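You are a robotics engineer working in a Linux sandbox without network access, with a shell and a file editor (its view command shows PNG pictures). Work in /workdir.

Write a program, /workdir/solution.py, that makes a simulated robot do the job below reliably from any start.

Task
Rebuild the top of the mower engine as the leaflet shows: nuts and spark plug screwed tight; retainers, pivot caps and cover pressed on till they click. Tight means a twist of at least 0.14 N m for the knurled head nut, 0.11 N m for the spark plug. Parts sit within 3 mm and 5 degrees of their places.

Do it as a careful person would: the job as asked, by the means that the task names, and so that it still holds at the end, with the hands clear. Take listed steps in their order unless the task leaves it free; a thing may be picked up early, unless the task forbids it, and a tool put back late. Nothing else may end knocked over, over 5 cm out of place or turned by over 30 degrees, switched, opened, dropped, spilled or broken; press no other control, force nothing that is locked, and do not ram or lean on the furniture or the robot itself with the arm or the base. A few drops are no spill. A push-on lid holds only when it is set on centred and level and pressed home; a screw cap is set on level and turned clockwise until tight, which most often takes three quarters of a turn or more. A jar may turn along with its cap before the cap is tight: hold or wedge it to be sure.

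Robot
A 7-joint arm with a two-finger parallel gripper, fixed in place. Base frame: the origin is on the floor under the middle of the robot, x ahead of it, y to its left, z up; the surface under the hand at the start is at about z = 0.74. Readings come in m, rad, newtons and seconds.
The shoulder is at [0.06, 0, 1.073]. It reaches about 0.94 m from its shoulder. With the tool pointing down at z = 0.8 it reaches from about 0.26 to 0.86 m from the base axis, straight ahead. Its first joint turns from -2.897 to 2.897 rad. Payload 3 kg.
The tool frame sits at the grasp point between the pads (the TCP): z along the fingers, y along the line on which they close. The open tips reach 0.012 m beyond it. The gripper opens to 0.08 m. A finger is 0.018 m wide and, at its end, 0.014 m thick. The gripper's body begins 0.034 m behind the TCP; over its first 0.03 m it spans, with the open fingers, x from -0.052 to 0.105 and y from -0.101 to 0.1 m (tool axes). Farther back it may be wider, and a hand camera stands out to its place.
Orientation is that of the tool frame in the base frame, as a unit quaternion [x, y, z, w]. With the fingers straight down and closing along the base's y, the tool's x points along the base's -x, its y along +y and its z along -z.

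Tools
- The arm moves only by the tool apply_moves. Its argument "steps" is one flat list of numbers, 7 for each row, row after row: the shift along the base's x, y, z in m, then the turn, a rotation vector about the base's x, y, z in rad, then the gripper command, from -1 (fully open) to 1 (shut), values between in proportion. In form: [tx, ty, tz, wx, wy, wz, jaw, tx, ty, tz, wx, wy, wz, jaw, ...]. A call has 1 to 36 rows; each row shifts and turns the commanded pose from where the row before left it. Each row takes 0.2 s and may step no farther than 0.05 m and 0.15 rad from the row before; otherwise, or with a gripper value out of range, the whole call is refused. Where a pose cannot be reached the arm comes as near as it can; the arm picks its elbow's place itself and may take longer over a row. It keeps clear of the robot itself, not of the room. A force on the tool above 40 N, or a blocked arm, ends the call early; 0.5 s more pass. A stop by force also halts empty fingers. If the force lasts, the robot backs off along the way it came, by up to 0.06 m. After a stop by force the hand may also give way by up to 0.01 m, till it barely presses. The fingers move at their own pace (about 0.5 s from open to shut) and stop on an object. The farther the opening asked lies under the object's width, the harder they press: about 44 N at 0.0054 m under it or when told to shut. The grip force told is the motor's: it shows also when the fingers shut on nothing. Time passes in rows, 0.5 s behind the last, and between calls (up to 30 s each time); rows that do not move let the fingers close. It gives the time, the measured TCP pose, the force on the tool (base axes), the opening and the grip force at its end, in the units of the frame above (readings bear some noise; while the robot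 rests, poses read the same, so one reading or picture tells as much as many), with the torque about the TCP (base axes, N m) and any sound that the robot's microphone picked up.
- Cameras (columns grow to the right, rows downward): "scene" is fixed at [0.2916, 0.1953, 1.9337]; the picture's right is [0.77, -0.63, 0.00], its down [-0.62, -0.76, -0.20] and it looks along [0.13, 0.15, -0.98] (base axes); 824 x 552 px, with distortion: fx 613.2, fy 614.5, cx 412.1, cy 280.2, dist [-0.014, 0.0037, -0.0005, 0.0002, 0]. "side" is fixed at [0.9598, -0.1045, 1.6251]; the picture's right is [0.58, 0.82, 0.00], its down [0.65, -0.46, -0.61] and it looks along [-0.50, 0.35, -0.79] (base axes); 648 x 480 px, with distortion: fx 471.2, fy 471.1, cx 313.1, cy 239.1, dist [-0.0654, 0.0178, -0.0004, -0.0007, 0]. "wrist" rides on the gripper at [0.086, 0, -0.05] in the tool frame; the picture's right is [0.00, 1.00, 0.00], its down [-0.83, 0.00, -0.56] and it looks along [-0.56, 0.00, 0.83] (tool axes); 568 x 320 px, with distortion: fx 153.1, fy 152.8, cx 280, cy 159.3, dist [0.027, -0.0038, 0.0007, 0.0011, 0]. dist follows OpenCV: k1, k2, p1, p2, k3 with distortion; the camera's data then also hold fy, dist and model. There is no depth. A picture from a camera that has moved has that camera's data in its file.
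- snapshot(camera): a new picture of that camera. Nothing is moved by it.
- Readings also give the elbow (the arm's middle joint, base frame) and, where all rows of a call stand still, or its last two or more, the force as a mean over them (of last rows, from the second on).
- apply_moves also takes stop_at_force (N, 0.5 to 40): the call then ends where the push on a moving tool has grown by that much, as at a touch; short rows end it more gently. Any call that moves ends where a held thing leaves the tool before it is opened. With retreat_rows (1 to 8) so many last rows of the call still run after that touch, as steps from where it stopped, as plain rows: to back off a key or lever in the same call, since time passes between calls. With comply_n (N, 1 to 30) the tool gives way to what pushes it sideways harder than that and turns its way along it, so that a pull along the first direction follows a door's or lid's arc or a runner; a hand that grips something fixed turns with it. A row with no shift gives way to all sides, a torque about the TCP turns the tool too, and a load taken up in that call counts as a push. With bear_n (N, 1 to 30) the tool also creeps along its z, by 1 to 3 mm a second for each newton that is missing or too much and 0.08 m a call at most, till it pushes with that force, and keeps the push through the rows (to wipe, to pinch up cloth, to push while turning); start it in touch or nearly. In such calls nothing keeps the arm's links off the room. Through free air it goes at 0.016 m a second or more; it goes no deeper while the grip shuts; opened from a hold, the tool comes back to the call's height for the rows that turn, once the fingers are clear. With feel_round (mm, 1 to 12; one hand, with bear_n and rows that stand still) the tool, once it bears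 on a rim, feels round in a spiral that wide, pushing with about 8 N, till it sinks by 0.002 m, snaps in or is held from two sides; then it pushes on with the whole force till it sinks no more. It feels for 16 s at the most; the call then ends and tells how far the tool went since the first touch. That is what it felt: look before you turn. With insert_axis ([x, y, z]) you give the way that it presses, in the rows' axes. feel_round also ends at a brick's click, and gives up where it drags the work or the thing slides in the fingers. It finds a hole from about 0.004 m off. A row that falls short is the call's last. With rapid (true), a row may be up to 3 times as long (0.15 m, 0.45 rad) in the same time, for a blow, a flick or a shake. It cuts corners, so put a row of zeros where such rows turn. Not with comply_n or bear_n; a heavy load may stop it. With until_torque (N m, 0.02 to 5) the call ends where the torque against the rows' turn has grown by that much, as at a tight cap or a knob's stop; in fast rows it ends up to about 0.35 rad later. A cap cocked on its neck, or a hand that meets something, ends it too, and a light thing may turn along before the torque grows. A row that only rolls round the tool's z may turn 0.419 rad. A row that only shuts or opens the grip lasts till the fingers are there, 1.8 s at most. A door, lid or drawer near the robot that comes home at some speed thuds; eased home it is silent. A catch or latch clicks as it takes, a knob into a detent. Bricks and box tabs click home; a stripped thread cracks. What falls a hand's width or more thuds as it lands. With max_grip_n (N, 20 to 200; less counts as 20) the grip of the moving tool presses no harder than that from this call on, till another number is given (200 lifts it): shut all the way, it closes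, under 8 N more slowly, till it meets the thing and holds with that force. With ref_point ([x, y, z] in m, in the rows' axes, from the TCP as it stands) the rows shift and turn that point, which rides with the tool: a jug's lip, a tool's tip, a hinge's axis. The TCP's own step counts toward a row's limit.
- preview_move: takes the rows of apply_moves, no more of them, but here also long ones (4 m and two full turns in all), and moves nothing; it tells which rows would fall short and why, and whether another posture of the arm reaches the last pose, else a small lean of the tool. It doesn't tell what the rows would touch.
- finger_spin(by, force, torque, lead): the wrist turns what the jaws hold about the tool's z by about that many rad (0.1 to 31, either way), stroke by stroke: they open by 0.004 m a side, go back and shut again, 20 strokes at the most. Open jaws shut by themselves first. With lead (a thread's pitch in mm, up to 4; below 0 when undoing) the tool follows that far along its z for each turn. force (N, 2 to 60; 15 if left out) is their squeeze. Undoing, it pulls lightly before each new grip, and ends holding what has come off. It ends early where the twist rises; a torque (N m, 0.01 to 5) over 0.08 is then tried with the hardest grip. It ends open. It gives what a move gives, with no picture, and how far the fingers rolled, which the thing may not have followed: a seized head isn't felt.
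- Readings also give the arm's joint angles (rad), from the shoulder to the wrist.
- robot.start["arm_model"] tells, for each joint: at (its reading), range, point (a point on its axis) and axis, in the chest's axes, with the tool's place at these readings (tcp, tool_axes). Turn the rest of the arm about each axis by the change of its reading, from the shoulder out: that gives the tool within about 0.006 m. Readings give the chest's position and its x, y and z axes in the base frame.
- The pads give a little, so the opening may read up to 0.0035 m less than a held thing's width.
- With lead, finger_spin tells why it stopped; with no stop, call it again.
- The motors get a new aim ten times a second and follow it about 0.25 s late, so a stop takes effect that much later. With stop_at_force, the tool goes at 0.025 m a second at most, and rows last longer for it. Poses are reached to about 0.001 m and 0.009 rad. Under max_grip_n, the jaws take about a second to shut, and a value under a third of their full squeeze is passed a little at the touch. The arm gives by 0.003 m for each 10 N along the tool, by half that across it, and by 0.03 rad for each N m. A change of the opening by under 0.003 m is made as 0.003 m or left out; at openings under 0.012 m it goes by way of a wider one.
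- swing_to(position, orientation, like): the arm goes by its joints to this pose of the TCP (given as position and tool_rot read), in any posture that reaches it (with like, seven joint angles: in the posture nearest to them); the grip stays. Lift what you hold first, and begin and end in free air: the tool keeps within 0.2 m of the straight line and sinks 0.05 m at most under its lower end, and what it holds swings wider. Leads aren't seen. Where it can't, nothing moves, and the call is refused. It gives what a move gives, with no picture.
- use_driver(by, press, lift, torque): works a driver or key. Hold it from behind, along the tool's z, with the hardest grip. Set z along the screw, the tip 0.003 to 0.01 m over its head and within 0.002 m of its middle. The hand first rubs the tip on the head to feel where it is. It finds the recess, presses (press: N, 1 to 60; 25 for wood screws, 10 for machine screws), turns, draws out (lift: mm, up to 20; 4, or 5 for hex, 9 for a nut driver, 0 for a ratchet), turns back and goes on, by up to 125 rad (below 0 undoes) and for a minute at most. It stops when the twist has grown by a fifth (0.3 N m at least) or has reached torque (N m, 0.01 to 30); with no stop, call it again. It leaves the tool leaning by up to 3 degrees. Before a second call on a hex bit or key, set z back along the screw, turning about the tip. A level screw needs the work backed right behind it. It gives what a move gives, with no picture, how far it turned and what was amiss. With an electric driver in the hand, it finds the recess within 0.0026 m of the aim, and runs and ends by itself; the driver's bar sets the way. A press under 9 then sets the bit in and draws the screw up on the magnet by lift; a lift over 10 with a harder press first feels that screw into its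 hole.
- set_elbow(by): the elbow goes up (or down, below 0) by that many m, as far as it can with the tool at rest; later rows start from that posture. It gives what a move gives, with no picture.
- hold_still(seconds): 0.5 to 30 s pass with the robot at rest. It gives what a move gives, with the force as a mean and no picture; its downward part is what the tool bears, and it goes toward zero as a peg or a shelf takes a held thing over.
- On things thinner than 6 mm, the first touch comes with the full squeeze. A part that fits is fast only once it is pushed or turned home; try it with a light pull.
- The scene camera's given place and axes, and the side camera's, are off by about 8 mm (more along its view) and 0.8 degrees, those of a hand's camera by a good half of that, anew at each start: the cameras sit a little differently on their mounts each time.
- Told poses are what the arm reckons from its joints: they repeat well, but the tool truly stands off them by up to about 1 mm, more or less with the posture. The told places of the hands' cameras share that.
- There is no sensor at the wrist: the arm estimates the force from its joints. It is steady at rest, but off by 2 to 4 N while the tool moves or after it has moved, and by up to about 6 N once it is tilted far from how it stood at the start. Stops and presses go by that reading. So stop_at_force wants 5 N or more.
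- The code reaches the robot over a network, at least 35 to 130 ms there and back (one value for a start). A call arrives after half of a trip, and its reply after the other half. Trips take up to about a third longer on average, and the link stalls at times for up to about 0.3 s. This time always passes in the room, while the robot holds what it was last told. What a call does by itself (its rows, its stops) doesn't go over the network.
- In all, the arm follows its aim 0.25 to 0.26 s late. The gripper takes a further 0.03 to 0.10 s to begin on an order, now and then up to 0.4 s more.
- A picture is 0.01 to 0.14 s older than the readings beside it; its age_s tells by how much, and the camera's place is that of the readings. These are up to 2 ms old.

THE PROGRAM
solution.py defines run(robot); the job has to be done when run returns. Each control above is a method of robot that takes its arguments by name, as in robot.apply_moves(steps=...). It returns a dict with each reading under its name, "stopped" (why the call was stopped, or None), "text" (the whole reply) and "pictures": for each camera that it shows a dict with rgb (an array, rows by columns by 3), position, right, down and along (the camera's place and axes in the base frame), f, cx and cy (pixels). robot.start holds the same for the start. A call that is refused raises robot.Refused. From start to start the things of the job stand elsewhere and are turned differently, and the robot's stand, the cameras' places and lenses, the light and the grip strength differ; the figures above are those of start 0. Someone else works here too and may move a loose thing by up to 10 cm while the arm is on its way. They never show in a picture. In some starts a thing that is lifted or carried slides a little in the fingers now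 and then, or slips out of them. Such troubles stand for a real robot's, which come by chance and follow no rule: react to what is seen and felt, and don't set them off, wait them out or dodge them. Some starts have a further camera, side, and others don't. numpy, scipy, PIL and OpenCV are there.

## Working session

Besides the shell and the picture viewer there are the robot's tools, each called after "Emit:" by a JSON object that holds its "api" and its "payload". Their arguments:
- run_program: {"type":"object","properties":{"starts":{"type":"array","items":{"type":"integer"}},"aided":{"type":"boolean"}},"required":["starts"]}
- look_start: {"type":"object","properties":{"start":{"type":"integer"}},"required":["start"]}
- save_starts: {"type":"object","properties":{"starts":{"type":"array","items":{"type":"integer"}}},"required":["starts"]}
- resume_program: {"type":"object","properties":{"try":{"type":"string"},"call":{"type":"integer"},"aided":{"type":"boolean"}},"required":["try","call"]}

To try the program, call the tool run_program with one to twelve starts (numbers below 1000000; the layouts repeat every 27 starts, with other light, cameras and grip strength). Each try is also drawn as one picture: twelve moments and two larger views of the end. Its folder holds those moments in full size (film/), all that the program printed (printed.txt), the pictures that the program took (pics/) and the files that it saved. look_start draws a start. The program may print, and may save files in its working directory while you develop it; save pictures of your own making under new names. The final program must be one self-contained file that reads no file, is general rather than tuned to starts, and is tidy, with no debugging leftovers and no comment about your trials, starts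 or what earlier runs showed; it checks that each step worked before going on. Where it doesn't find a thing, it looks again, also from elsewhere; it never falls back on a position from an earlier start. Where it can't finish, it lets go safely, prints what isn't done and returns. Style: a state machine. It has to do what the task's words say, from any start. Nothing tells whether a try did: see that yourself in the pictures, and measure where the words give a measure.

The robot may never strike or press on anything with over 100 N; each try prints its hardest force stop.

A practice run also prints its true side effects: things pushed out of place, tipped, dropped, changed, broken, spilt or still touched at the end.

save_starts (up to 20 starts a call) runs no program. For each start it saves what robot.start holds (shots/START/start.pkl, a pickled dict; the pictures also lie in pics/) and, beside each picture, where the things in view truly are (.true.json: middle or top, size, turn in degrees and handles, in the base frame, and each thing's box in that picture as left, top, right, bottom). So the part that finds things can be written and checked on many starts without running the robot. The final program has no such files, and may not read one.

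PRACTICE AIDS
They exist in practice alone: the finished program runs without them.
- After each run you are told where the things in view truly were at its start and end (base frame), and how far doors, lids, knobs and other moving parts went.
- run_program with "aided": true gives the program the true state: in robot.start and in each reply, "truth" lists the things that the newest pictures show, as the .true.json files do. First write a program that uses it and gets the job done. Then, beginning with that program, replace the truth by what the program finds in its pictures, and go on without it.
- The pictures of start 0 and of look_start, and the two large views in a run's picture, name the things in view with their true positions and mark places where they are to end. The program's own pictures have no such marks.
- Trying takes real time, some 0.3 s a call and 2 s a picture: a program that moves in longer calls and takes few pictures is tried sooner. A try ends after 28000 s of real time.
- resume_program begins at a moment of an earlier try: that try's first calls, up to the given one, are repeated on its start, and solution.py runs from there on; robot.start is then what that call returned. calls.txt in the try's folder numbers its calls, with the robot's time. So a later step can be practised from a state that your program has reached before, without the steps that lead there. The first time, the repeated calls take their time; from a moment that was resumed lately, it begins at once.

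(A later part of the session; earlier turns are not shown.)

```bash
cd /workdir && cat src/e_parts.py src/f_find.py
```

```text
# ------------------------------------------------------------------------------------------------
# The engine and its parts. Round parts have their origin at the foot of their axis; the block,
# the gasket and the head have it on their top face.
# ------------------------------------------------------------------------------------------------

TABLE_GUESS = 0.74
DECK = 160.0        # the block's top face over the table
STUDS = [(-48, 33), (48, 33), (48, -33), (-48, -33)]
SIDES = (16, -16)   # x of the two valves, rocker posts and push rods
POST_Y, ROD_Y, PLUG_Y = 27, 54, -34
ROD_LENGTH = 126


def deck_drawing(eye):
    return np.vstack([frame(-60, 60, -49, 69, 0, 12, 10), circle(0, 0, 0, 18.5, 20, 1)]
                     + [circle(x, ROD_Y, 0, 3.5, 8, 1) for x in SIDES]
                     + [flanks(x, y, 3.7, 8, 40, eye, 4) for x, y in STUDS])


def gasket_drawing(eye):
    holes = np.vstack([circle(0, 0, 0, 33, 24, 0)] + [circle(x, y, 0, 4.4, 8, 0) for x, y in STUDS]
                      + [circle(x, ROD_Y, 0, 4.2, 6, 0) for x in SIDES])
    holes[:, 3:6] *= -1
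    rows = np.vstack([rounded(-60, 60, -49, 69, 0, 12, 10), holes])
    rows[np.sum(rows[:, 3:6] * (eye - rows[:, :3]), 1) > 0, 2] = -1.5
    return rows


def stand_drawing(eye):
    return np.vstack([frame(30, 40, -40, 60, -1.5, 2, 12, -1), frame(-40, -30, -40, 60, -1.5, 2, 12, -1),
                      line((-28, 2, -8.5), (28, 2, -8.5), (0, -1, 0), 8, -1),
                      line((-28, 18, -8.5), (28, 18, -8.5), (0, 1, 0), 8, -1)])


def head_drawing(eye):
    return np.vstack([frame(-60, 60, -49, 67, 0, 12, 8), circle(0, PLUG_Y, 0, 7.2, 14, 1),
                      frame(-29.5, 29.5, -13.5, 67.5, 10, 3, 6)]
                     + [circle(x, y, 0, 4.35, 8, 1) for x, y in STUDS])


def silhouette(*bodies, spacing=3.0, marks=()):
    return lambda eye: np.vstack([outline(bodies, eye, spacing), *marks])


rod_top_drawing = silhouette(turned((3, ROD_LENGTH - 20), (3, ROD_LENGTH - 2), (1.5, ROD_LENGTH)), spacing=2)


def rod_tip_drawing(eye):
    arc = np.linspace(0, 1.4, 5)
    rows = outline([turned((3, 70), *zip(3 * np.cos(arc), 3 - 3 * np.sin(arc)))], eye, 0.7)
    return rows[(rows[:, 2] < 3.5) | (rows[:, 2] < 40) & (np.arange(len(rows)) % 6 == 0)]


def holder_drawing(eye):
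    return np.vstack([frame(-80, 80, -30, 30, 23, 2, 8), circle(-55, 0, 23, 7, 16, 1)])


def leaflet_drawing(eye):
    return np.vstack([line((-210, 0, 3), (210, 0, 3), (0, -1, 0), 30, 0)]
                     + [line((x, 10, 17), (x, 75, 130), (np.sign(x), 0, 0), 10, 0) for x in (-216, 216)])


def upright(radius, bottom, top, x=0, y=0):
    return (x, y, bottom), (x, y, top), radius


def box(x0, x1, y0, y1, z0, z1, corner=0):
    return (x0 + corner, y0 + corner, z0), (x1 - corner, y1 - corner, z1), corner


def at(x=0.0, y=0.0, z=0.0, R=np.eye(3)):
    return Pose(np.array([x, y, z]) * MM, R)


@dataclass(eq=False)
class Kind:
    name: str
    count: int
    drawing: object
    boxes: list             # (low corner, high corner, swelling) of the solids that cover it
    colour: str = ""        # its patch of colour as it lies on the table: half sizes and height
    half: tuple = ()
    level: float = 8.0
    rest: Pose = field(default_factory=at)      # its frame in that of the patch, on the table
    ways: int = 1           # in how many ways round the patch can be read

    @property
    def round(self):
        return len(self.half) == 1

    @property
    def core(self):
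        """Points round its largest solid, a little inside it."""
        low, high, radius = max(self.boxes, key=lambda b: np.prod(np.subtract(b[1], b[0]) + [2 * b[2], 2 * b[2], 0]))
        return np.vstack([ring(*corner, max(radius - 1.5, 0), 8) for corner in box_points(low, high)])


BLOCK = Kind("block", 1, deck_drawing,
             [box(-122, 122, -83.5, 107.5, -160, -142), box(-46, 41, -80, 104, -142, -137),
              box(-46, 41, -63, 87, -142, -105), box(-80, 87, -59, 83, -142, -58, 8),
              box(66, 76, -65, 89, -142, -55), box(-88, 94, -16, 40, -128, -72),
              box(-115, 130, -1, 25, -113, -87), box(-62, 62, -52, 72, -58, 0, 10)]
             + [upright(4, 0, 44, x, y) for x, y in STUDS])
LEAFLET = Kind("leaflet", 1, leaflet_drawing,
               [box(-218, 218, 15.2 * k - 3, 190, 26.6 * k, 26.6 * k + 27) for k in range(10)])
HEAD = Kind("head", 1, head_drawing,
            [box(-60, 60, -49, 69, -34, 0, 10), box(-29.5, 29.5, -13.5, 67.5, 0, 10)]
            + [upright(r, z0, z1, x, y) for x in SIDES
               for y, r, z0, z1 in ((POST_Y, 6.4, 0, 30), (POST_Y, 3.75, 30, 46), (0, 4.5, 0, 29))],
            "grey", (60, 59), 34, at(0, -9, 34), 4)
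GASKET = Kind("gasket", 1, gasket_drawing, [box(-60, 60, -49, 69, -1.5, 0, 10)],
              "copper", (60, 59), 15, at(0, -10, 15.3), 4)
STAND = Kind("gasket's stand", 1, stand_drawing, [box(-50, 60, -42, 62, -15.3, -1.5)])
COVER = Kind("cover", 1, silhouette(slab(-33.2, 33.2, -44.4, 44.4, 0, 55, 2), spacing=6),
             [box(-33.2, 33.2, -44.4, 44.4, 0, 55), upright(9, 55, 69)], "black", (33, 44), 45, ways=4)
HOLDER = Kind("rod holder", 1, holder_drawing, [box(-80, 80, -30, 30, 0, 23)],
              "pale", (80, 30), 23, ways=2)
ROD = Kind("push rod", 2, silhouette(turned((3, 25), (3, ROD_LENGTH)), spacing=5),
           [upright(3, 0, ROD_LENGTH)])
ROCKER_BODY = np.vstack([box_points((-x, -y, 0), (x, y, z)) for x, y, z in (
    (8, 10, 9), (7.7, 20, 7), (7.4, 29.4, 4.2), (6.2, 32, 3.4), (3.6, 33, 3))])
ROCKER = Kind("rocker", 2, silhouette(ROCKER_BODY, spacing=4),
              [box(-8, 8, -33, 33, 0, 10)], "black", (8, 33))
PLUG = Kind("spark plug", 1,
            silhouette(turned((6.5, 0), (6.5, 12)), turned((9, 12), (9, 17)), turned((10.8, 17), (10.8, 32)),
                       turned((6.7, 32), (5.7, 62)), turned((3, 62), (3, 70))),
            [upright(6.5, 0, 12), upright(11.5, 12, 32), upright(6.7, 32, 70)],
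            "grey", (8, 33), 10, at(0, 35, 10, turn([1, 0, 0], 90 * DEG)), 2)
NUT = Kind("nut", 4, silhouette(turned((10, 0), (10, 2.6)), turned((8.8, 2.6), (8.8, 17)),
                                marks=[circle(0, 0, 17.3, 4.2, 12, 1)]),
           [upright(10, 0, 18)], "brass", (9.5,))
SPRING = Kind("spring", 2, silhouette(turned((8.6, 0), (9.6, 1), (9.6, 19), (8.6, 20))),
              [upright(10, 0, 20)], "blue", (10,))
RETAINER = Kind("retainer", 2, silhouette(turned((9.8, 0), (10.1, 8)), marks=[circle(0, 0, 8, 3, 10, 1)]),
                [upright(10, 0, 8)], "grey", (10.5,))
CAP = Kind("pivot cap", 2, silhouette(turned((5.8, 0), (5.8, 6.2)),
                                      turned((7.2, 6.2), (7.2, 14), (6.5, 14.8)), spacing=2.5),
           [upright(7.3, 0, 15.5)], "red", (7.3,))
LOOSE = (HEAD, GASKET, COVER, ROCKER, PLUG, NUT, SPRING, CAP, RETAINER)


@dataclass(eq=False)
class Thing:
    kind: Kind
    pose: Pose

    @property
    def solids(self):
        return [Solid(self.pose, *shape) for shape in self.kind.boxes]

    @property
    def patch(self):
        return self.pose @ self.kind.rest.inverse()


def solids_of(things):
    return [solid for thing in things for solid in thing.solids]


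# ------------------------------------------------------------------------------------------------
# Finding things
# ------------------------------------------------------------------------------------------------

def find_deck(view, table):
    """The pose of the block's top face, known by the dark disc of its piston, or None."""
    sheet = Sheet([view], np.r_[view.camera.p[:2], table + DECK * MM], 460, 2.0)
    light = sheet.blend(lambda v: v.tint[..., 2])
    radius = np.linalg.norm(sheet.offsets(45), axis=-1)
    disc = radius < 46
    pattern = np.interp(radius, [17, 20, 31, 35], [-1.0, -0.55, -0.55, 0.0])
    pattern = np.float32((pattern - pattern[disc].mean()) * disc)
    mean, seen = sheet.mean(light, disc)
    spread = np.maximum(sheet.mean(light ** 2, disc)[0] - mean ** 2, 0) + 1e-3
    score = cv2.filter2D(light, -1, pattern) / np.sqrt(spread * np.sum(pattern ** 2) * disc.sum())
    score *= (seen > 0.99) & (sheet.mean(sheet.share("grey", "black"), disc)[0] > 0.8)
    if score.max() < 0.6:
        return None
    middle = sheet.point(*np.unravel_index(score.argmax(), score.shape))
    poses = [Pose.flat(*middle, yaw * DEG) for yaw in range(0, 360, 3)]
    rows = np.vstack([frame(-60, 60, -49, 69, 0, 12, 10)] + [circle(x, ROD_Y, 0, 3.5, 8, 1) for x in SIDES])
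    found = fit([view], deck_drawing, poses[np.argmax(contrast(view, poses, rows))], FLAT_ANY_HEIGHT)
    return found.pose if found.match > 0.5 else None


def aim_at_deck(view, deck):
    """The Fit whose mount makes the room's camera see the deck where it is known to be."""
    view.mount = np.zeros(6)
    poses = [deck.shifted(shift * MM) for shift in lattice(*[np.arange(-45, 46, 1.5)] * 2, (0,), 0)[:, :3]]
    seen = poses[np.argmax(contrast(view, poses, deck_drawing(deck.local(view.camera.p))))]
    view.mount[3:] = np.cross(*unit(view.told.local([seen.p, deck.p])))
    return fit([view], deck_drawing, deck, np.zeros(6), (2, 1.5, 1.5), calibrate=True)


class Table:
    """The table's top within reach: all but stretches without wood that are wider than any part."""

    def __init__(self, views, deck, shoulder):
        self.top = deck(z=-DECK)[2]
        self.sheet = Sheet(views, deck(z=-DECK), 800, 4.0, Thing(BLOCK, deck).solids)
        bare = self.sheet.share("wood", "shade", "pale") < 0.5
        wide = ndimage.distance_transform_edt(bare, self.sheet.step) > 75
        self.inland = np.minimum(ndimage.distance_transform_edt(~wide, self.sheet.step) - 75,
                                 980 - np.linalg.norm((self.sheet.points - shoulder)[..., :2], axis=-1) / MM)

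    def margin(self, points):
        """How far (mm) the points lie inside the table's top."""
        cells = (np.asarray(points) - self.sheet.middle)[..., :2] / MM / self.sheet.step
        return ndimage.map_coordinates(self.inland, np.moveaxis(cells + self.sheet.size // 2, -1, 0),
                                       order=1, cval=-1)


def find_leaflet(table, deck):
    """The leaflet on its stand, known by the long edge between its paper and the table, or None."""
    sheet = table.sheet
    allowed = np.all(abs(deck.local(sheet.points) - [0, 175, -DECK]) < [550, 275, 1], -1)
    paper, wood = sheet.share("grey", "black"), sheet.share("wood", "shade", "pale")
    offsets, found = sheet.offsets(250), []
    for yaw in deck.yaw + np.arange(-45, 46, 2) * DEG:
        x, y, _ = np.moveaxis(offsets @ turn(UP, yaw), -1, 0)
        score = (allowed * sheet.mean(paper, (abs(x) < 212) & (abs(y - 16) < 12))[0]
                 * sheet.mean(wood, (abs(x) < 216) & (abs(y + 12) < 8))[0]
                 * (1 + sheet.mean(wood, (abs(abs(x) - 232) < 10) & (abs(y - 6) < 10))[0]) / 2)
        found.append((score.max(), Pose(sheet.point(*np.unravel_index(score.argmax(), score.shape)),
                                        turn(UP, yaw))))
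    score, pose = max(found, key=lambda pair: pair[0])
    return Thing(LEAFLET, fit(sheet.views, leaflet_drawing, pose, FLAT).pose) if score > 0.55 else None


def patches(sheet, kind, table):
    """(score, pose on the table) where a patch of the kind's colour and shape stands out."""
    own, wood = sheet.share(kind.colour), sheet.share("wood", "shade", "pale")
    allowed = table.margin(sheet.points) > 8
    margin = 2 + 0.1 * min(kind.half)
    offsets = sheet.offsets(np.linalg.norm(kind.half) + 3 * margin + 6)
    best, best_yaw = np.zeros_like(own), np.zeros_like(own)
    for yaw in [0] if kind.round else np.arange(0, np.pi, min(12 * DEG, 8 / max(kind.half))):
        local = abs(offsets @ turn(UP, yaw))[..., :2]
        out = np.linalg.norm(local, axis=-1) - kind.half if kind.round else (local - kind.half).max(-1)
        inner, outer = (out < -margin / 2) & (out > -22), (out > margin) & (out < 2 * margin + 4)
        inside, seen = sheet.mean(own, inner)
        score = ((inside - sheet.mean(own, outer)[0]) * (seen > 0.5) * allowed
                 * np.interp(sheet.mean(wood, outer)[0], [0.4, 0.72], [0, 1]))
        best_yaw[score > best] = yaw
        best = np.maximum(best, score)
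    for _ in range(kind.count + 2):
        cell = np.unravel_index(best.argmax(), best.shape)
        if best[cell] > 0.35:
            yield best[cell], Pose.flat(*sheet.point(*cell)[:2], table.top, best_yaw[cell])
        cv2.circle(best, (int(cell[1]), int(cell[0])), int(max(*kind.half, 16) / sheet.step), 0, -1)


def nearest_views(views, point, hiding, count):
    """The closest few views that have the point in sight."""
    clear = [view for view in views
             if view.sample(view.clear_of(hiding), view.pixels(point[None]))[0] > 0.99]
    return sorted(clear, key=lambda view: np.linalg.norm(view.camera.p - point))[:count]


def find_things(views, wanted, known, table, middle, half):
    """Things lying on the table round middle, beside the known ones; wanted has counts by kind."""
    found = []
    for kind, count in wanted.items():
        hiding = solids_of(known + found)
        sheet = Sheet(views, np.r_[middle[:2], table.top + kind.level * MM], half,
                      2.5 if min(kind.half) < 12 else 5.0, hiding)
        rated = []
        for score, patch in patches(sheet, kind, table):
            pose = patch @ kind.rest
            near = nearest_views(views, patch(z=kind.level), hiding, 3)
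            if near and not kind.round:
                best = pinpoint(near, Thing(kind, pose), 16 if kind is PLUG else 6)
                score, pose = score * min(best.match / 0.7, 1), best.pose
            rated.append((score, Thing(kind, pose)))
        rated.sort(key=lambda pair: -pair[0])
        found += [thing for score, thing in rated[:count] if score > 0.4]
    return found


def colour_share(view, thing):
    """How much of what shows inside the thing's outline has the thing's colour."""
    mask = np.zeros_like(view.open)
    view.paint(mask, thing.pose.points(thing.kind.core), 1.0)
    mask *= view.open
    return np.sum(mask * view.coloured(thing.kind.colour)) / (mask.sum() + 1)


def pinpoint(views, thing, reach=8):
    """The best fit of the thing's drawing within reach (mm) of where it is thought to be."""
    kind, fits = thing.kind, []
    shifts = lattice(*[np.arange(-reach, reach + 1, 1.0 if kind.round else 2.0)] * 2, (0,), 0)[:, :3]
    slews = np.arange(-reach - 4, reach + 5, 4) * DEG if kind in (ROCKER, PLUG) else [0]
    for way in range(kind.ways if kind is not ROCKER else 1):
        patch = thing.patch.moved(yaw=2 * np.pi * way / kind.ways)
        slewed = [patch.moved(yaw=slew) @ kind.rest for slew in slews]
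        poses = [pose.shifted(shift * MM) for pose in slewed for shift in shifts]
        score = sum(contrast(view, poses, kind.drawing((patch @ kind.rest).local(view.camera.p)), kind.colour)
                    for view in views)
        found = fit(views, kind.drawing, poses[np.argmax(score)], ROUND if kind.round else FLAT,
                    (3, 2, 1.5) if min(kind.half) < 12 else (6, 4, 3, 2, 1.5))
        fits.append((found.match + score.max() / len(views), found))
    return max(fits, key=lambda pair: pair[0])[1]
```

```bash
cd /workdir && ls runs | tail -60 | tr '\n' ' '; echo; for d in runs/*; do if [ -f $d/trace.txt ]; then n=$(grep -c "left the tool" $d/trace.txt); if [ "$n" != "0" ]; then echo "$d $n"; fi; fi; done; cat dev/tr.sh; cat dev/devkit.py | head -120
```

```text
038_start38 038_start39 038_start40 038_start41 039_start42 039_start43 039_start44 039_start45 039_start46 039_start57 039_start67 039_start68 040_start47 040_start48 040_start49 040_start50 040_start51 040_start52 040_start53 041_start3 042_start3 043_start3 044_start3 045_start0 045_start2 045_start3 045_start4 046_start0 046_start2 046_start3 046_start6 047_start0 047_start2 047_start3 047_start6 048_start6 049_start0 049_start3 049_start5 049_start6 050_start0 050_start3 050_start5 050_start6 051_start0 051_start1 051_start2 051_start4 051_start5 051_start7 051_start8 051_start9 052_start10 052_start13 052_start17 052_start18 052_start2 052_start3 052_start5 052_start8 
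runs/045_start0 1
runs/046_start0 1
runs/047_start0 1
runs/049_start0 1
runs/051_start0 1
runs/051_start1 1
runs/051_start4 1
runs/051_start7 1
runs/052_start10 2
runs/052_start13 2
runs/052_start18 1
#!/bin/bash
d=$(ls -d /workdir/runs/$1* | tail -1)
awk -v a=${2:-0} -v b=${3:-99999} '$1>=a&&$1<=b' $d/trace.txt | sed 's/apply_moves//' | cut -c1-${W:-200}
import signal,pickle,os,glob,io,time,traceback,numpy as np,enum,sys
G=None; R=None; LOG=None
def fmt(v):
    if isinstance(v,(bool,np.bool_)): return str(int(v))
    if isinstance(v,np.ndarray): return '('+','.join(fmt(x) for x in v.ravel())+')'
    if isinstance(v,(float,np.floating)): return ('%.2f'%v if abs(v)<2 else '%.1f'%v)
    return str(v)
def note(*a,**k):
    line=' '.join([str(x) for x in a]+[f'{n}={fmt(v)}' for n,v in k.items()])
    if LOG: LOG.write(f'[{R.n} v{R.count-1} t{R.last["time"]:.0f}] '+line+'\n'); LOG.flush()
    else: print(line)
def lookup(name): return G[name]
def member(cls,name): return G[cls][name]
def stepn(k): return G['STEPS'][k]
def robot(): return R
def kindn(name): return next(v for v in G.values() if isinstance(v,G['Kind']) and v.name==name)
def none(): return None
class P(pickle.Pickler):
    def reducer_override(s,o):
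        if isinstance(o,type) and G.get(o.__name__) is o: return lookup,(o.__name__,)
        if isinstance(o,enum.Enum): return member,(type(o).__name__,o.name)
        if isinstance(o,G['Kind']): return kindn,(o.name,)
        if isinstance(o,G['Step']): return stepn,(G['STEPS'].index(o),)
        if isinstance(o,Rec): return robot,()
        if isinstance(o,G['View']): return none,()
        if isinstance(o,G['Sheet']):
            import copy; d={k:v for k,v in o.__dict__.items() if k in('middle','step','size')}
            return sheet,(d,)
        if isinstance(o,G['Table']): return table,({k:(np.float16(v) if k=='inland' else v) for k,v in o.__dict__.items()},)
        return NotImplemented
def sheet(d):
    s=object.__new__(G['Sheet']); s.__dict__.update(d); s.points=s.point(*np.indices((s.size,s.size))); return s
def table(d):
    s=object.__new__(G['Table']); s.__dict__.update(d); s.inland=np.float64(s.inland); return s
def key(r): return '%.1f_%.4f_%.4f'%(r['time'],r['position'][0],r['position'][2])
def checkpoint(job):
    if R is None: return
    os.makedirs('ck',exist_ok=True)
    with open('ck/%04d_%s.pkl'%(R.n,job.state.name),'wb') as f: P(f).dump(job)
    note('==',job.state.name,job.steps[0].kind.name if job.steps else '',cpu=time.process_time()-R.cpu0,wall=time.time()-R.t0)
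class Rec:
    def __init__(s,robot):
        s.r=robot; s.start=robot.start; s.Refused=robot.Refused; s.last={k:v for k,v in robot.start.items() if k!='pictures'}; s.n=0
        s.f=open('views.pkl','wb'); s.count=0; s.c=open('trace.txt','w'); s.t0=time.time(); s.cpu0=time.process_time(); s.job=None; s.cpu1=s.cpu0
    def __getattr__(s,name):
        f=getattr(s.r,name)
        def call(**kw):
            cpu=time.process_time()-s.cpu1
            if cpu>6: note('slow',cpu=cpu,effort=s.job and s.job.chain.effort)
            signal.setitimer(signal.ITIMER_VIRTUAL,200)
            out=f(**kw); s.n+=1; s.cpu1=time.process_time()
            if name=='snapshot':
                j=s.job; fr=sys._getframe(); tag=[]
                while fr: tag.append(fr.f_code.co_name); fr=fr.f_back
                ctx=j and dict(mount=j.arm.mount,deck=j.deck and (j.deck.p,j.deck.R),load=j.load and (j.load.kind.name,j.load.pose.p,j.load.pose.R),step=len(j.steps),
                    things=[(t.kind.name,t.pose.p,t.pose.R,t in j.mounted) for t in j.things])
                pickle.dump((' '.join(tag[2:6]),dict(s.last,truth=out.get('truth'),call=s.n,ctx=ctx),dict(out['pictures'][kw['camera']])),s.f); s.f.flush(); s.count+=1
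            else:
                s.last={k:v for k,v in out.items() if k not in('pictures','truth')}
                x={k:v for k,v in s.last.items() if k not in KNOWN and v is not None}
                s.c.write(f"{s.n} {name} n{len(kw.get('steps',[]))//7} {({k:v for k,v in kw.items() if k not in('steps','position','orientation','like')}) or ''} t{out['time']} p{out['position']} F{out['ft_force']} T{out['wrist_torque']} g{out['finger_gap']} {out['grip_force']} q{out['joint angles']} {x or ''}\n"); s.c.flush()
                odd={k:v for k,v in x.items() if not(k.startswith('stopped') and ('as much as' in str(v) or 'as much as' in k))}
                odd.pop('the tool went since the first touch',None)
                if odd: note('!!',str(odd)[:260])
            return out
        return call
KNOWN=('text','time','position','tool_rot','ft_force','wrist_torque','finger_gap','grip_force','joint angles','elbow','chest position','chest axes','mean force','stops so far',"joints allow a turn about the tool's z of")
def run(robot):
    global R,LOG
    R=Rec(robot); LOG=open('notes.txt','w')
    if robot.start['time']>0:
        path=open('/workdir/tmp/resume.txt').read().strip()
        job=pickle.load(open(path,'rb')); R.n=int(os.path.basename(path)[:4]); job.arm.robot=R
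        if abs(np.array(robot.start['position'])-job.arm.pose.p).max()>.002: print('RESUME MISMATCH',robot.start['position'],job.arm.pose.p); return
    else: job=G['Job'](R)
    R.job=job; job.chain.effort=0
    if os.path.exists('/workdir/tmp/hook.py'): G['job']=job; exec(open('/workdir/tmp/hook.py').read(),G)
    job.run()
```

```bash
cd /workdir && for d in runs/051_start0 runs/051_start1 runs/051_start4 runs/051_start7 runs/052_start10 runs/052_start13 runs/052_start18; do echo "== $d"; grep -B3 -A1 "left the tool" $d/notes.txt | cut -c1-190; grep -B1 "left the tool" $d/trace.txt | cut -c1-150;  done
```

```text
== runs/051_start0
[131 v22 t233] sight retainer match=0.90 seen=1.00 share=0.67 moved=2.6
[133 v23 t235] sight retainer match=0.81 seen=1.00 share=0.66 moved=0.22
[138 v23 t242] grip retainer gap=18.2 force=43.9 miss=(0.00,-0.00,0.20) cost=9.0
[139 v23 t243] !! {'stopped': 'stopped in row 4: the held thing left the tool; the commanded pose is now the measured one', 'stopped in row 4': 'the held thing left the tool; the commanded p
[139 v23 t243] TROUBLE the arm was stopped on its way 
138 apply_moves n1  t242.1 p[0.5958, 0.4975, 0.7562] F[0.2, 0.0, -0.2] T[0.03, 0.01, -0.06] g0.0182 43.9 q[0.705, 1.34, 0.07, 0.661, -0.007, 1.449, -2
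139 apply_moves n6  t243.3 p[0.5965, 0.4976, 0.8048] F[-0.6, -0.5, -0.4] T[0.07, -0.07, -0.21] g0.0 34.5 q[0.696, 1.216, 0.079, 0.766, -0.012, 1.468, 
== runs/051_start1
[65 v14 t126] relocate cover at=(-356.1,55.5,-160.0)
[69 v15 t134] sight cover match=0.96 seen=1.00 share=0.84 moved=0.36
[73 v15 t140] grip cover gap=66.9 force=34.8 miss=(-0.18,-0.00,0.20) cost=0.00
[74 v15 t141] !! {'stopped': 'stopped in row 4: the held thing left the tool; the commanded pose is now the measured one', 'stopped in row 4': 'the held thing left the tool; the commanded po
[74 v15 t141] TROUBLE the arm was stopped on its way 
73 apply_moves n1  t139.9 p[0.5911, 0.5563, 0.79] F[-0.3, -0.5, 1.4] T[0.08, -0.08, 0.18] g0.0669 34.8 q[0.787, 1.086, 0.037, 1.091, -0.042, 0.963, 1.
74 apply_moves n6  t141.2 p[0.5906, 0.5568, 0.8354] F[1.3, -0.2, 0.4] T[0.02, 0.13, -0.03] g0.0 25.5 q[0.787, 1.005, 0.037, 1.114, -0.04, 1.026, 1.093
== runs/051_start4
[197 v27 t384] feel above=5.4 off=(-0.94,0.56,-5.4) clicked=0
[198 v27 t385] TROUBLE the head does not go down over the studs 
[198 v27 t385] == RECOVER head cpu=18.9 wall=197.3
[201 v27 t393] !! {'stopped': 'the held thing left the tool; the commanded pose is now the measured one', 'heard': 'thud'}
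[201 v27 t393] TROUBLE a swing was stopped 
200 apply_moves n7  t390.5 p[0.3882, 0.385, 1.1119] F[-1.7, -0.6, -4.4] T[-0.02, -0.15, -0.04] g0.0598 39.9 q[0.7, -0.155, 0.157, 2.138, 0.028, 1.159,
201 swing_to n0  t392.8 p[0.5308, 0.2978, 1.1243] F[4.1, -4.5, 0.9] T[0.28, 0.5, 0.05] g0.0 30.0 q[0.508, -0.009, 0.056, 1.941, 0.012, 1.208, -2.183] 
== runs/051_start7
[1140 v79 t1910] sight cover match=0.96 seen=1.00 share=0.86 moved=0.19
[1147 v79 t1920] grip cover gap=66.8 force=33.5 miss=(-0.21,-0.00,-0.10) cost=0.00
[1148 v79 t1921] == MOUNT cover cpu=28.2 wall=1013.8
[1149 v79 t1923] !! {'stopped': 'stopped in row 6: the held thing left the tool; the commanded pose is now the measured one', 'heard': 'thud', 'stopped in row 6': 'the held thing left the to
[1149 v79 t1923] TROUBLE the arm was stopped on its way 
1148 apply_moves n6  t1921.4 p[-0.0929, 0.6838, 0.84] F[-0.1, 1.1, -1.0] T[-0.13, 0.1, 0.05] g0.0668 32.5 q[1.796, 0.749, -0.007, 1.573, 0.009, 0.82, 
1149 apply_moves n11  t1923.4 p[-0.0926, 0.6836, 0.9807] F[-0.3, -1.3, 1.1] T[0.06, 0.13, -0.05] g0.0 25.3 q[1.806, 0.55, -0.019, 1.522, 0.012, 1.066,
== runs/052_start10
[107 v23 t184] relocate head at=(-227.7,-118.6,-126.0)
[111 v24 t192] sight head match=0.78 seen=0.97 share=0.89 moved=1.15
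[118 v24 t202] grip head gap=59.8 force=44.1 miss=(0.62,-0.00,-2.3) cost=10.0
[119 v24 t204] !! {'stopped': 'stopped in row 5: the held thing left the tool; the commanded pose is now the measured one', 'stopped in row 5': 'the held thing left the tool; the commanded p
[119 v24 t204] TROUBLE the arm was stopped on its way 
--
[137 v28 t233] sight head match=0.74 seen=0.96 share=0.88 moved=0.21
[144 v28 t242] !! {'stopped': 'stopped in row 1: the force on the tool passed its limit at 40 N (the readings are from after the stop); the commanded pose is now the measured one', 'stopped 
[144 v28 t242] grip head gap=59.8 force=44.2 miss=(0.10,-0.00,-0.90) cost=10.0
[146 v28 t246] !! {'stopped': 'stopped in row 5: the held thing left the tool; the commanded pose is now the measured one', 'stopped in row 5': 'the held thing left the tool; the commanded p
[146 v28 t246] TROUBLE the arm was stopped on its way 
118 apply_moves n1  t202.1 p[0.307, -0.0757, 0.7895] F[-2.7, 1.7, 4.9] T[0.8, 0.27, -0.15] g0.0598 44.1 q[-0.311, 0.073, 0.031, 2.923, -0.325, 0.478, 
119 apply_moves n6  t203.7 p[0.3233, -0.0728, 0.8357] F[-1.9, -0.5, -2.9] T[0.11, -0.06, 0.02] g0.0096 0.1 q[-0.281, -0.094, 0.061, 2.901, -0.201, 0.6
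--
145 apply_moves n6  t244.2 p[0.3489, -0.0695, 0.8339] F[0.6, -1.8, -7.0] T[0.11, 0.22, -0.29] g0.0598 43.9 q[-0.246, -0.031, 0.051, 2.827, -0.192, 0.6
146 apply_moves n12  t245.8 p[0.375, -0.0764, 0.9238] F[-2.3, -0.1, -0.6] T[0.01, -0.17, -0.22] g0.0 27.0 q[-0.229, -0.237, 0.047, 2.717, -0.129, 0.99
== runs/052_start13
[50 v14 t83] slow cpu=13.2 effort=70
[54 v15 t106] sight head match=0.80 seen=0.94 share=0.79 moved=0.60
[59 v15 t114] grip head gap=59.9 force=36.6 miss=(-0.35,-0.00,-0.40) cost=0.00
[61 v15 t119] !! {'stopped': 'stopped in row 9: the held thing left the tool; the commanded pose is now the measured one', 'heard': 'thud', 'stopped in row 9': 'the held thing left the tool;
[61 v15 t119] TROUBLE the arm was stopped on its way 
--
[63 v15 t123] relocate rocker at=(-370.5,-58.4,-160.0)
[67 v16 t131] sight rocker match=1.00 seen=1.00 share=0.62 moved=0.44
[73 v16 t140] grip rocker gap=65.2 force=36.0 miss=(0.25,-0.00,-0.20) cost=10.0
[75 v16 t144] !! {'stopped': 'stopped in row 11: the held thing left the tool; the commanded pose is now the measured one', 'heard': 'thud', 'stopped in row 11': 'the held thing left the too
[75 v16 t144] TROUBLE the arm was stopped on its way 
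60 apply_moves n6  t116.2 p[0.1529, 0.6058, 0.8379] F[-0.7, 0.9, -7.7] T[-0.14, 0.09, -0.09] g0.0599 36.1 q[1.377, 0.529, 0.044, 1.974, -0.038, 0.644,
61 apply_moves n11  t118.7 p[0.1532, 0.606, 1.1064] F[-1.4, 1.5, -0.7] T[-0.19, -0.01, 0.1] g0.0 28.0 q[1.328, 0.18, 0.099, 1.744, -0.024, 1.223, 0.30
--
74 apply_moves n6  t141.3 p[0.0756, 0.7408, 0.8044] F[-2.3, 1.3, 0.1] T[-0.27, -0.12, 0.0] g0.0652 36.3 q[1.517, 0.942, 0.044, 1.318, -0.044, 0.883, -
75 apply_moves n11  t144.1 p[0.0744, 0.6994, 1.0791] F[-0.3, 2.0, -0.3] T[-0.25, 0.03, -0.02] g0.0101 0.0 q[1.489, 0.485, 0.08, 1.37, -0.037, 1.288, -
== runs/052_start18
[934 v39 t1476] == FETCH nut cpu=28.4 wall=633.2
[938 v40 t1483] sight nut match=0.95 seen=1.00 share=0.94 moved=2.1
[944 v40 t1492] grip nut gap=16.1 force=36.4 miss=(0.11,-0.00,-0.40) cost=0.00
[945 v40 t1493] !! {'stopped': 'stopped in row 6: the held thing left the tool; the commanded pose is now the measured one', 'stopped in row 6': 'the held thing left the tool; the commanded 
[945 v40 t1493] TROUBLE the arm was stopped on its way 
944 apply_moves n1  t1491.5 p[0.6418, -0.511, 0.7586] F[0.7, 0.1, 2.4] T[0.09, -0.13, -0.2] g0.0161 36.4 q[-0.707, 1.189, -0.024, 0.981, 0.031, 0.977,
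945 apply_moves n6  t1492.8 p[0.6416, -0.5108, 0.8081] F[-0.7, -3.9, -0.2] T[0.59, -0.22, -0.28] g0.0 28.1 q[-0.707, 1.08, -0.024, 1.049, 0.03, 1.016,
```

```bash
cd /workdir && cat src/c_view.py src/d_fit.py; cat dev/lib.py
```

```text
# ------------------------------------------------------------------------------------------------
# Pictures
# ------------------------------------------------------------------------------------------------

class View:
    """One picture with its lens and place. mount is the camera's offset from its told place."""

    def __init__(self, picture, mount=None, hand=None, gap=80.0):
        self.rgb = np.asarray(picture["rgb"], np.float32)
        self.height, self.width = self.rgb.shape[:2]
        self.focal = np.array([picture["f"], picture.get("fy", picture["f"])])
        self.centre = np.array([picture["cx"], picture["cy"]])
        self.lens = np.array(picture.get("dist", np.zeros(5)), float)
        axes = np.transpose([picture[k] for k in ("right", "down", "along")])
        self.told = Pose(picture["position"], Rotation.from_matrix(axes).as_matrix())
        self.mount = np.zeros(6) if mount is None else mount
        self.hand, self.gap = hand, gap
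        self.widest = 1.08 * np.linalg.norm([self.width, self.height] / self.focal) / 2
        self.cache = {}

    @property
    def camera(self):
        return self.told @ Pose(self.mount[:3], turn(self.mount[3:], 1))

    def pixels(self, points, camera=None):
        """Where the points show; those outside the lens's field go far off the picture."""
        d = (camera or self.camera).local(points)
        xy = d[..., :2] / np.maximum(d[..., 2:], 1e-3)
        r = np.sum(xy * xy, -1, keepdims=True)
        outside = r > self.widest ** 2
        r = np.minimum(r, self.widest ** 2)
        k1, k2, p1, p2, k3 = self.lens
        bent = (xy * (1 + r * (k1 + r * (k2 + r * k3)) + 2 * xy[..., :1] * p2 + 2 * xy[..., 1:] * p1)
                + r * [p2, p1])
        return np.where(outside, xy / np.maximum(1, abs(xy).max(-1, keepdims=True) / 20), bent) * self.focal + self.centre

    def rays(self, pixels):
        matrix = np.array([[self.focal[0], 0, self.centre[0]], [0, self.focal[1], self.centre[1]],
                           [0, 0, 1]])
        xy = cv2.undistortPoints(np.asarray(pixels, float).reshape(-1, 1, 2), matrix, self.lens)
        return unit(np.c_[xy[:, 0], np.ones(len(xy))] @ self.camera.R.T)

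    def on_plane(self, pixels, z):
        rays, eye = self.rays(pixels), self.camera.p
        return eye + rays * ((z - eye[2]) / np.minimum(rays[:, 2:], -1e-3))

    def sample(self, image, pixels, border=0.0):
        at = np.asarray(pixels, np.float32)
        flat = at.reshape(-1, at.shape[-2] if at.ndim > 2 else 1, 2)
        got = cv2.remap(image, flat, None, cv2.INTER_LINEAR, borderValue=(border,) * 4)
        return got.reshape(at.shape[:-1] + image.shape[2:])

    def paint(self, mask, points, value=0.0, grow=0):
        """Fills the outline of a convex set of points."""
        a, b = np.triu_indices(len(points), 1)
        share = np.linspace(0, 1, 9)[:, None, None]
        points = (points[a] * share + points[b] * (1 - share)).reshape(-1, 3)
        points = points[self.camera.local(points)[:, 2] > 5]
        if len(points) > 2:
            hull = cv2.convexHull(np.int32(self.pixels(points) * 16))
            cv2.fillConvexPoly(mask, hull, value, shift=4)
            if grow:
                cv2.polylines(mask, [hull], True, value, 2 * grow, shift=4)

    @property
    def open(self):
        """1 where the picture shows the room, 0 at its border and on the robot's own fingers."""
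        if "open" not in self.cache:
            mask = np.zeros((self.height, self.width), np.float32)
            mask[3:-3, 3:-3] = 1
            if self.hand is not None:
                for side, piece in itertools.product((-1, 1), FINGER_OUTLINE):
                    corners = (piece + [0, self.gap / 2, 0]) * [1, side, 1]
                    self.paint(mask, self.hand.points(corners), grow=1)
                mask[int(self.pixels(self.hand(24, 0, -34))[1]) - 6:] = 0
            self.cache["open"] = mask
        return self.cache["open"]

    @property
    def tint(self):
        """Redness, blueness and lightness as logarithms, zero for the table's wood."""
        if "tint" not in self.cache:
            r, g, b = np.moveaxis(np.log(self.rgb + 6), 2, 0)
            tint = np.dstack([r - g, b - g, (r + g) / 2])
            wood = (tint[..., 0] > 0.12) & (tint[..., 0] < 0.35) & (tint[..., 1] < -0.33)
            base = np.median(tint[wood], axis=0) if wood.mean() > 0.02 else (0.22, -0.43, 5.1)
            self.cache["tint"] = (tint - base).astype(np.float32)
        return self.cache["tint"]

    def coloured(self, *names):
        """1 where the nearest of the COLOURS is one of these."""
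        if "colour" not in self.cache:
            self.cache["colour"] = np.argmin([np.sum(((self.tint - tint) * [1, 1, 0.3]) ** 2, -1)
                                              for tint in COLOURS.values()], 0)
        return np.float32([name in names for name in COLOURS])[self.cache["colour"]]

    def clear_of(self, solids):
        """Like open, but also 0 where one of the solids stands in the way."""
        mask = self.open.copy()
        for solid in solids:
            self.paint(mask, solid.corners(), grow=1)
        return mask

    def without(self, solids):
        """The same picture, with what these solids cover left out."""
        view = copy(self)
        view.cache = dict(self.cache, open=self.clear_of(solids))
        return view


COLOURS = {"wood": (0, 0, 0), "shade": (0.02, -0.02, -0.6), "pale": (-0.04, 0.16, 0.05),
           "grey": (-0.2, 0.36, 0), "black": (-0.16, 0.35, -1.2), "blue": (-0.32, 0.72, -1.1),
           "brass": (0.08, -0.5, -0.3), "copper": (0.36, -0.2, -0.35), "red": (0.5, 0.06, -0.45)}


FINGER_OUTLINE = [box_points((-9.5, 0, -7), (9.5, 14.5, 12.5)),
                  np.vstack([box_points((-10, 7, -7), (10, 15, -6)),
                             box_points((-11, 12, -36), (11, 28, -34))])]


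class Sheet:
    """A square grid of points on a level plane, on which pictures are laid out from above."""

    def __init__(self, views, middle, half, step, hiding=()):
        self.views, self.middle, self.step = views, np.array(middle, float), step
        self.size = 2 * int(half / step) + 1
        self.points = self.point(*np.indices((self.size, self.size)))
        self.layers = []
        for view in views:
            pixels = view.pixels(self.points)
            distance = np.linalg.norm(self.points - view.camera.p, axis=-1)
            steep = (view.camera.p[2] - self.middle[2]) / distance
            weight = view.sample(view.clear_of(hiding), pixels) * (steep > 0.4) / distance ** 3
            self.layers.append((view, pixels, np.float32(weight)))
        self.weight = sum(weight for _, _, weight in self.layers)
        self.seen = np.float32(self.weight > 0)

    def point(self, i, j):
        offset = np.stack(np.broadcast_arrays(i - self.size // 2, j - self.size // 2, 0), -1)
        return self.middle + offset * self.step * MM

    def blend(self, image_of):
        return sum(view.sample(image_of(view), pixels) * weight
                   for view, pixels, weight in self.layers) / (self.weight + 1e-9)

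    def share(self, *colours):
        return self.blend(lambda view: view.coloured(*colours))

    def mean(self, image, stencil):
        """The mean of the image under the stencil at each cell, and how much of it is in sight."""
        stencil = np.float32(stencil) / np.sum(stencil)
        seen = cv2.filter2D(self.seen, -1, stencil, borderType=cv2.BORDER_CONSTANT)
        return cv2.filter2D(image, -1, stencil, borderType=cv2.BORDER_CONSTANT) / (seen + 1e-3), seen

    def offsets(self, reach):
        """Offsets (mm) of the cells of a stencil from its middle."""
        cells = np.arange(-int(reach / self.step) - 1, int(reach / self.step) + 2) * self.step
        return np.stack(np.meshgrid(cells, cells, [0.0], indexing="ij"), -1)[:, :, 0]


# ------------------------------------------------------------------------------------------------
# Fitting a drawing to pictures. A drawing is a function of the eye's place in the part's frame. It
# gives rows of point, outward direction, tangent and sign (+1: lighter outside, 0: any contrast).
# ------------------------------------------------------------------------------------------------

def edge_rows(points, outward, tangent, sign):
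    points = np.atleast_2d(points)
    return np.column_stack([points, np.broadcast_to(outward, points.shape),
                            np.broadcast_to(tangent, points.shape), np.full(len(points), sign)])


def ring(x, y, z, radius, count=24):
    angle = np.arange(count) * 2 * np.pi / count
    return np.c_[x + radius * np.cos(angle), y + radius * np.sin(angle), np.full(count, z)]


def circle(x, y, z, radius, count, sign):
    outward = ring(0, 0, 0, 1, count)
    return edge_rows(ring(x, y, z, radius, count), outward, np.cross(UP, outward), sign)


def line(a, b, outward, count, sign):
    share = (np.arange(count)[:, None] + 0.5) / count
    return edge_rows(a + share * np.subtract(b, a), outward, unit(np.subtract(b, a)), sign)


def frame(x0, x1, y0, y1, z, corner, count, sign=0):
    """The straight parts of a rectangle's outline."""
    return np.vstack([line((x0 + corner, y0, z), (x1 - corner, y0, z), (0, -1, 0), count, sign),
                      line((x0 + corner, y1, z), (x1 - corner, y1, z), (0, 1, 0), count, sign),
                      line((x0, y0 + corner, z), (x0, y1 - corner, z), (-1, 0, 0), count, sign),
                      line((x1, y0 + corner, z), (x1, y1 - corner, z), (1, 0, 0), count, sign)])


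def rounded(x0, x1, y0, y1, z, corner, count):
    """A rectangle's whole outline with its round corners."""
    arcs = circle(0, 0, z, corner, 16, 0)[np.arange(16) % 4 > 0]
    arcs[:, :2] += np.where(arcs[:, :2] > 0, [x1 - corner, y1 - corner], [x0 + corner, y0 + corner])
    return np.vstack([frame(x0, x1, y0, y1, z, corner, count), arcs])


def flanks(x, y, radius, bottom, top, eye, count):
    """The two side edges of an upright cylinder."""
    toward = np.arctan2(eye[1] - y, eye[0] - x)
    spread = np.arccos(min(radius / np.hypot(eye[0] - x, eye[1] - y), 0.99))
    return np.vstack([line((x, y, bottom) + radius * out, (x, y, top) + radius * out, out, count, 0)
                      for out in (heading(toward - spread), heading(toward + spread))])


def turned(*profile):
    """Points on a solid of revolution round z, from (radius, z) pairs."""
    return np.vstack([ring(0, 0, z, radius) for radius, z in profile])


def slab(x0, x1, y0, y1, z0, z1, corner):
    """Points on a box with rounded upright edges."""
    return np.vstack([ring(x, y, z, corner, 16) for x in (x0 + corner, x1 - corner)
                      for y in (y0 + corner, y1 - corner) for z in (z0, z1)])


def outline(bodies, eye, spacing, sign=0):
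    """The silhouette of a union of convex bodies, each given as points."""
    ahead = unit(np.vstack(bodies).mean(0) - eye)
    across = unit(np.cross(ahead, np.eye(3)[np.argmin(abs(ahead))]))
    basis = np.c_[across, np.cross(ahead, across)]

    def flat(points):
        return np.float32(1000 * ((points - eye) @ basis) / ((points - eye) @ ahead)[:, None])

    hulls = [body[cv2.convexHull(flat(body), returnPoints=False)[:, 0]] for body in bodies]
    rows = []
    for hull in hulls:
        steps = np.roll(hull, -1, 0) - hull
        ends = np.cumsum(np.linalg.norm(np.cross(steps, unit(hull - eye)), axis=1)) + 1e-9
        along = np.arange(spacing / 2, ends[-1], spacing)
        k = np.searchsorted(ends, along)
        points = hull[k] + steps[k] * (1 - (ends[k] - along) / np.diff(ends, prepend=0)[k])[:, None]
        outward = unit(np.cross(steps[k], points - eye))
        outward *= np.sign(np.sum(outward * (points - hull.mean(0)), 1))[:, None]
        free = np.ones(len(points), bool)
        for other in (flat(h) for h in hulls if h is not hull):
            free &= [cv2.pointPolygonTest(other, tuple(map(float, q)), False) < 0
                     for q in flat(points + 0.5 * outward)]
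        rows.append(edge_rows(points, outward, unit(steps[k]), sign)[free])
    return np.vstack(rows)


def edge_normals(view, pose, rows, camera=None):
    """Each row's pixel and the outward direction of its edge in the picture."""
    at, out, along = view.pixels(pose.points(np.stack(
        [rows[:, :3], rows[:, :3] + 0.1 * rows[:, 3:6], rows[:, :3] + 0.1 * rows[:, 6:9]])), camera)
    normal = unit((along - at)[:, ::-1] * [-1, 1])
    return at, normal * np.sign(np.sum((out - at) * normal, 1))[:, None]


def edge_strength(change, sign):
    return np.where(sign == 0, np.linalg.norm(change, axis=-1) / 1.73, change.mean(-1) * sign)


def find_edges(view, pose, rows, reach, camera):
    """The strongest edge within reach (pixels) of each row: pixel, normal and weight."""
    at, normal = edge_normals(view, pose, rows, camera)
    offsets = np.arange(-reach - 1.5, reach + 1.51, 0.25)
    probes = at[:, None] + offsets[:, None] * normal[:, None]
    profile = view.sample(view.rgb, probes)
    slope = ndimage.gaussian_filter1d(profile, 1.8, axis=1, order=1)[:, 5:-5] * 4
    strength = edge_strength(slope, rows[:, 9:]) * 100 / (profile.mean((1, 2))[:, None] + 30)
    k = np.argmax(strength * (1 - 0.3 * (offsets[5:-5] / reach) ** 2), 1)
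    k = np.clip(k, 1, strength.shape[1] - 2)
    a, b, c = (strength[np.arange(len(k)), k + i] for i in (-1, 0, 1))
    shift = offsets[5:-5][k] + 0.25 * np.clip(0.5 * (a - c) / np.minimum(a - 2 * b + c, -1e-6), -2, 2)
    seen = view.sample(view.open, probes[:, [5, len(offsets) // 2, -6]]).min(1) > 0.99
    found = seen & (b > 2) & (b > 0.97 * np.maximum(a, c))
    return at + normal * shift[:, None], normal, found * np.minimum(b / 9, 1), seen


def contrast(view, poses, rows, colour=""):
    """How well the picture shows the drawing's edges, and its colour inside them, at many poses."""
    sides = np.stack([rows[:, :3] - rows[:, 3:6] * 2, rows[:, :3] + rows[:, 3:6] * 2])
    at = view.pixels(np.array([pose.points(sides) for pose in poses]))
    inner, outer = np.moveaxis(view.sample(view.rgb, at), 1, 0)
    own = view.sample(view.coloured(colour), at)
    strength = edge_strength(outer - inner, rows[:, 9]) / ((outer + inner).mean(-1) / 2 + 30)
    return np.mean((np.clip(strength / 0.2, -0.5, 1) + own[:, 0] - own[:, 1])
                   * view.sample(view.open, at).min(1), 1)


FLAT = (0.02, 0.02, 0, 0, 0, 0.3)
FLAT_ANY_HEIGHT = (0.02, 0.02, 0.02, 0, 0, 0.3)
FREE = (0.02, 0.02, 0.02, 0.2, 0.2, 0.3)
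ROUND = (0.02, 0.02, 0, 0, 0, 0)


@dataclass
class Fit:
    pose: Pose
    match: float    # share of the edges in sight that lie where the drawing has them
    seen: float     # share of the drawing that is in sight
    mount: np.ndarray


def fit(views, drawing, pose, freedom, reaches=(5, 3, 2, 1.5), axes=np.eye(3), calibrate=False):
    """Moves pose till the drawing lies on the pictures' edges.

    freedom is how far it is expected to shift along and turn about the given axes (0: not at
    all). With calibrate the offset of the camera on its mount is found along with it.
    """
    count = len(views)
    spread = np.r_[freedom, np.full(6, 0.01 * calibrate), np.tile(np.repeat([3e-4, 6e-4], 3), count)]
    spread = np.maximum(spread, 1e-8)
    x = np.zeros(len(spread))

    def placed(x):
        return Pose(pose.p + axes @ x[:3], turn(axes @ x[3:6], 1) @ pose.R)

    def camera(x, i):
        offset = views[i].mount + x[6:12] + x[12 + 6 * i:18 + 6 * i]
        return views[i].told @ Pose(offset[:3], turn(offset[3:], 1))

    def misses(x, i):
        at, normal = edges[i][:2]
        return np.sum((views[i].pixels(placed(x).points(rows[i][:, :3]), camera(x, i)) - at) * normal, 1)

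    for reach in reaches:
        rows = [drawing(placed(x).local(view.camera.p)) for view in views]
        edges = [find_edges(view, placed(x), rows[i], reach, camera(x, i))
                 for i, view in enumerate(views)]
        slopes = []
        for i in range(count):
            here, slope = misses(x, i), np.zeros((len(rows[i]), len(x)))
            for j in np.flatnonzero(spread[:6] > 1e-8).tolist() + list(range(6, 12)):
                slope[:, j] = (misses(x + 1e-6 * np.eye(len(x))[j], i) - here) / 1e-6
            slope[:, 12 + 6 * i:18 + 6 * i] = slope[:, 6:12]
            slopes.append(slope)
        slope, trust = np.vstack(slopes), np.concatenate([e[2] for e in edges])
        miss = np.concatenate([misses(x, i) for i in range(count)])
        for width in np.array([1, 0.7, 0.5, 0.35, 0.35]) * reach:
            weight = trust / (1 + (miss / width) ** 2) ** 2 / 0.35 ** 2
            step = -np.linalg.solve(slope.T @ (slope * weight[:, None]) + np.diag(spread ** -2.0),
                                    slope.T @ (weight * miss) + x / spread ** 2)
            x, miss = x + step, miss + slope @ step
    seen = np.concatenate([e[3] for e in edges])
    return Fit(placed(x), np.sum((abs(miss) < 0.7) & (trust > 0)) / max(seen.sum(), 1), seen.mean(),
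               views[0].mount + x[6:12])


import glob,os,sys,pickle
sys.path.insert(0,'/workdir/dev')
_src=''.join(open(f).read() for f in sorted(glob.glob('/workdir/src/*.py')))
open('/workdir/tmp/_all.py','w').write(_src)
exec(compile(_src,'/workdir/tmp/_all.py','exec'))
from u import load,truth,grid
def handof(r): return Pose(r['position'],Rotation.from_quat(r['tool_rot']).as_matrix())
def u8(a): return np.clip(a,0,255).astype(np.uint8)
def label(im,t,xy=(4,16),c=(255,255,0),s=.55): cv2.putText(im,str(t),tuple(int(v) for v in xy),0,s,c,1,cv2.LINE_AA); return im
from rec import views as rawviews
def getviews(run,tag=None,mount=None):
    return [View(p,mount,handof(r),r['finger_gap']*1000) for t,r,p in rawviews(run) if tag is None or t==tag]
def overlay(v,drawing,pose,half=90,size=400,c=(0,0,0)):
    cw=pose(*c); eye=v.camera.p; d=np.linalg.norm(cw-eye); az=(cw-eye)/d; ax=unit(v.camera.R[:,0]-az*(az@v.camera.R[:,0])); ay=np.cross(az,ax)
    a=(np.arange(size)-(size-1)/2)*2*half*MM/size; U,W=np.meshgrid(a,a)
    im=u8(cv2.remap(v.rgb,v.pixels(cw+U[...,None]*ax+W[...,None]*ay).astype(np.float32),None,cv2.INTER_CUBIC))
    if drawing:
        X=pose.points(drawing(pose.local(eye))[:,:3])-eye
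        for q in np.stack([X@ax,X@ay],1)/(X@az)[:,None]*d*size/2/(half*MM)+(size-1)/2: cv2.circle(im,tuple(int(t*16) for t in q),14,(0,255,0),-1,cv2.LINE_AA,4)
    return im
SURVEY={}
for _d in sorted(glob.glob('/workdir/runs/03[789]_*')+glob.glob('/workdir/runs/040_*')):
    _s=int(_d.split('start')[1])
    if _s not in (30,40,41): SURVEY[_s%27]=os.path.basename(_d)
def alltruth(L):
    T={}
    for s in (L,L+27):
        if os.path.exists(f'/workdir/shots/{s}'):
            for t in truth(s): T[(t['name'],tuple(np.round(t['centre'],2)))]=t
    return list(T.values())
def calib(L):
    p,R,m=pickle.load(open('/workdir/tmp/cal.pkl','rb'))[L]; return Pose(p,R),m
def survey(L,tags=('survey','over')):
    deck,m=calib(L); return deck,[v for t in tags for v in getviews(SURVEY[L],t,m)]
def plane(deck,x0,x1,y0,y1,z,step):
    X,Y=np.meshgrid(np.arange(x0,x1,step),np.arange(y1,y0,-step)); return deck.points(np.stack([X,Y,X*0+z],-1))
def things(L):
    K={k.name:k for k in (BLOCK,LEAFLET,HOLDER)+LOOSE}
    return [Thing(K[n],Pose(p,R)) for n,p,R in pickle.load(open(f'/workdir/tmp/things{L}.pkl','rb'))]
import devkit
devkit.G=globals(); note=devkit.note; checkpoint=lambda job:None
KINDS={k.name:k for k in list(globals().values()) if isinstance(k,Kind)}
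def rundir(run): return sorted(glob.glob(f'/workdir/runs/{run}*'))[-1]
def loadjob(run,call):
    f=sorted(glob.glob(rundir(run)+'/ck/%04d_*'%call))[0]; return pickle.load(open(f,'rb'))
def shots(run):
    out=[]
    for t,r,p in rawviews(run):
        c=r['ctx']; v=View(p,c and c['mount'],handof(r),r['finger_gap']*1000); v.tag=t; v.call=r['call']; v.truth=r['truth']
        if c:
            v.deck=c['deck'] and Pose(*c['deck']); v.load=c['load'] and Thing(KINDS[c['load'][0]],Pose(*c['load'][1:])); v.step=STEPS[-c['step']] if c['step'] else None
            v.things=[Thing(KINDS[n],Pose(a,b)) for n,a,b,m in c['things']]; v.mounted=[t for t,e in zip(v.things,c['things']) if e[3]]
        out.append(v)
    return out
def full(v,drawing=None,pose=None,k=2.5):
    im=cv2.resize(u8(v.rgb),None,fx=k,fy=k,interpolation=cv2.INTER_CUBIC)
    if drawing:
        for q in v.pixels(pose.points(drawing(pose.local(v.camera.p))[:,:3])): cv2.circle(im,tuple(int(t*16) for t in (q+.5)*k-.5),20,(0,255,0),-1,cv2.LINE_AA,4)
    return im
```

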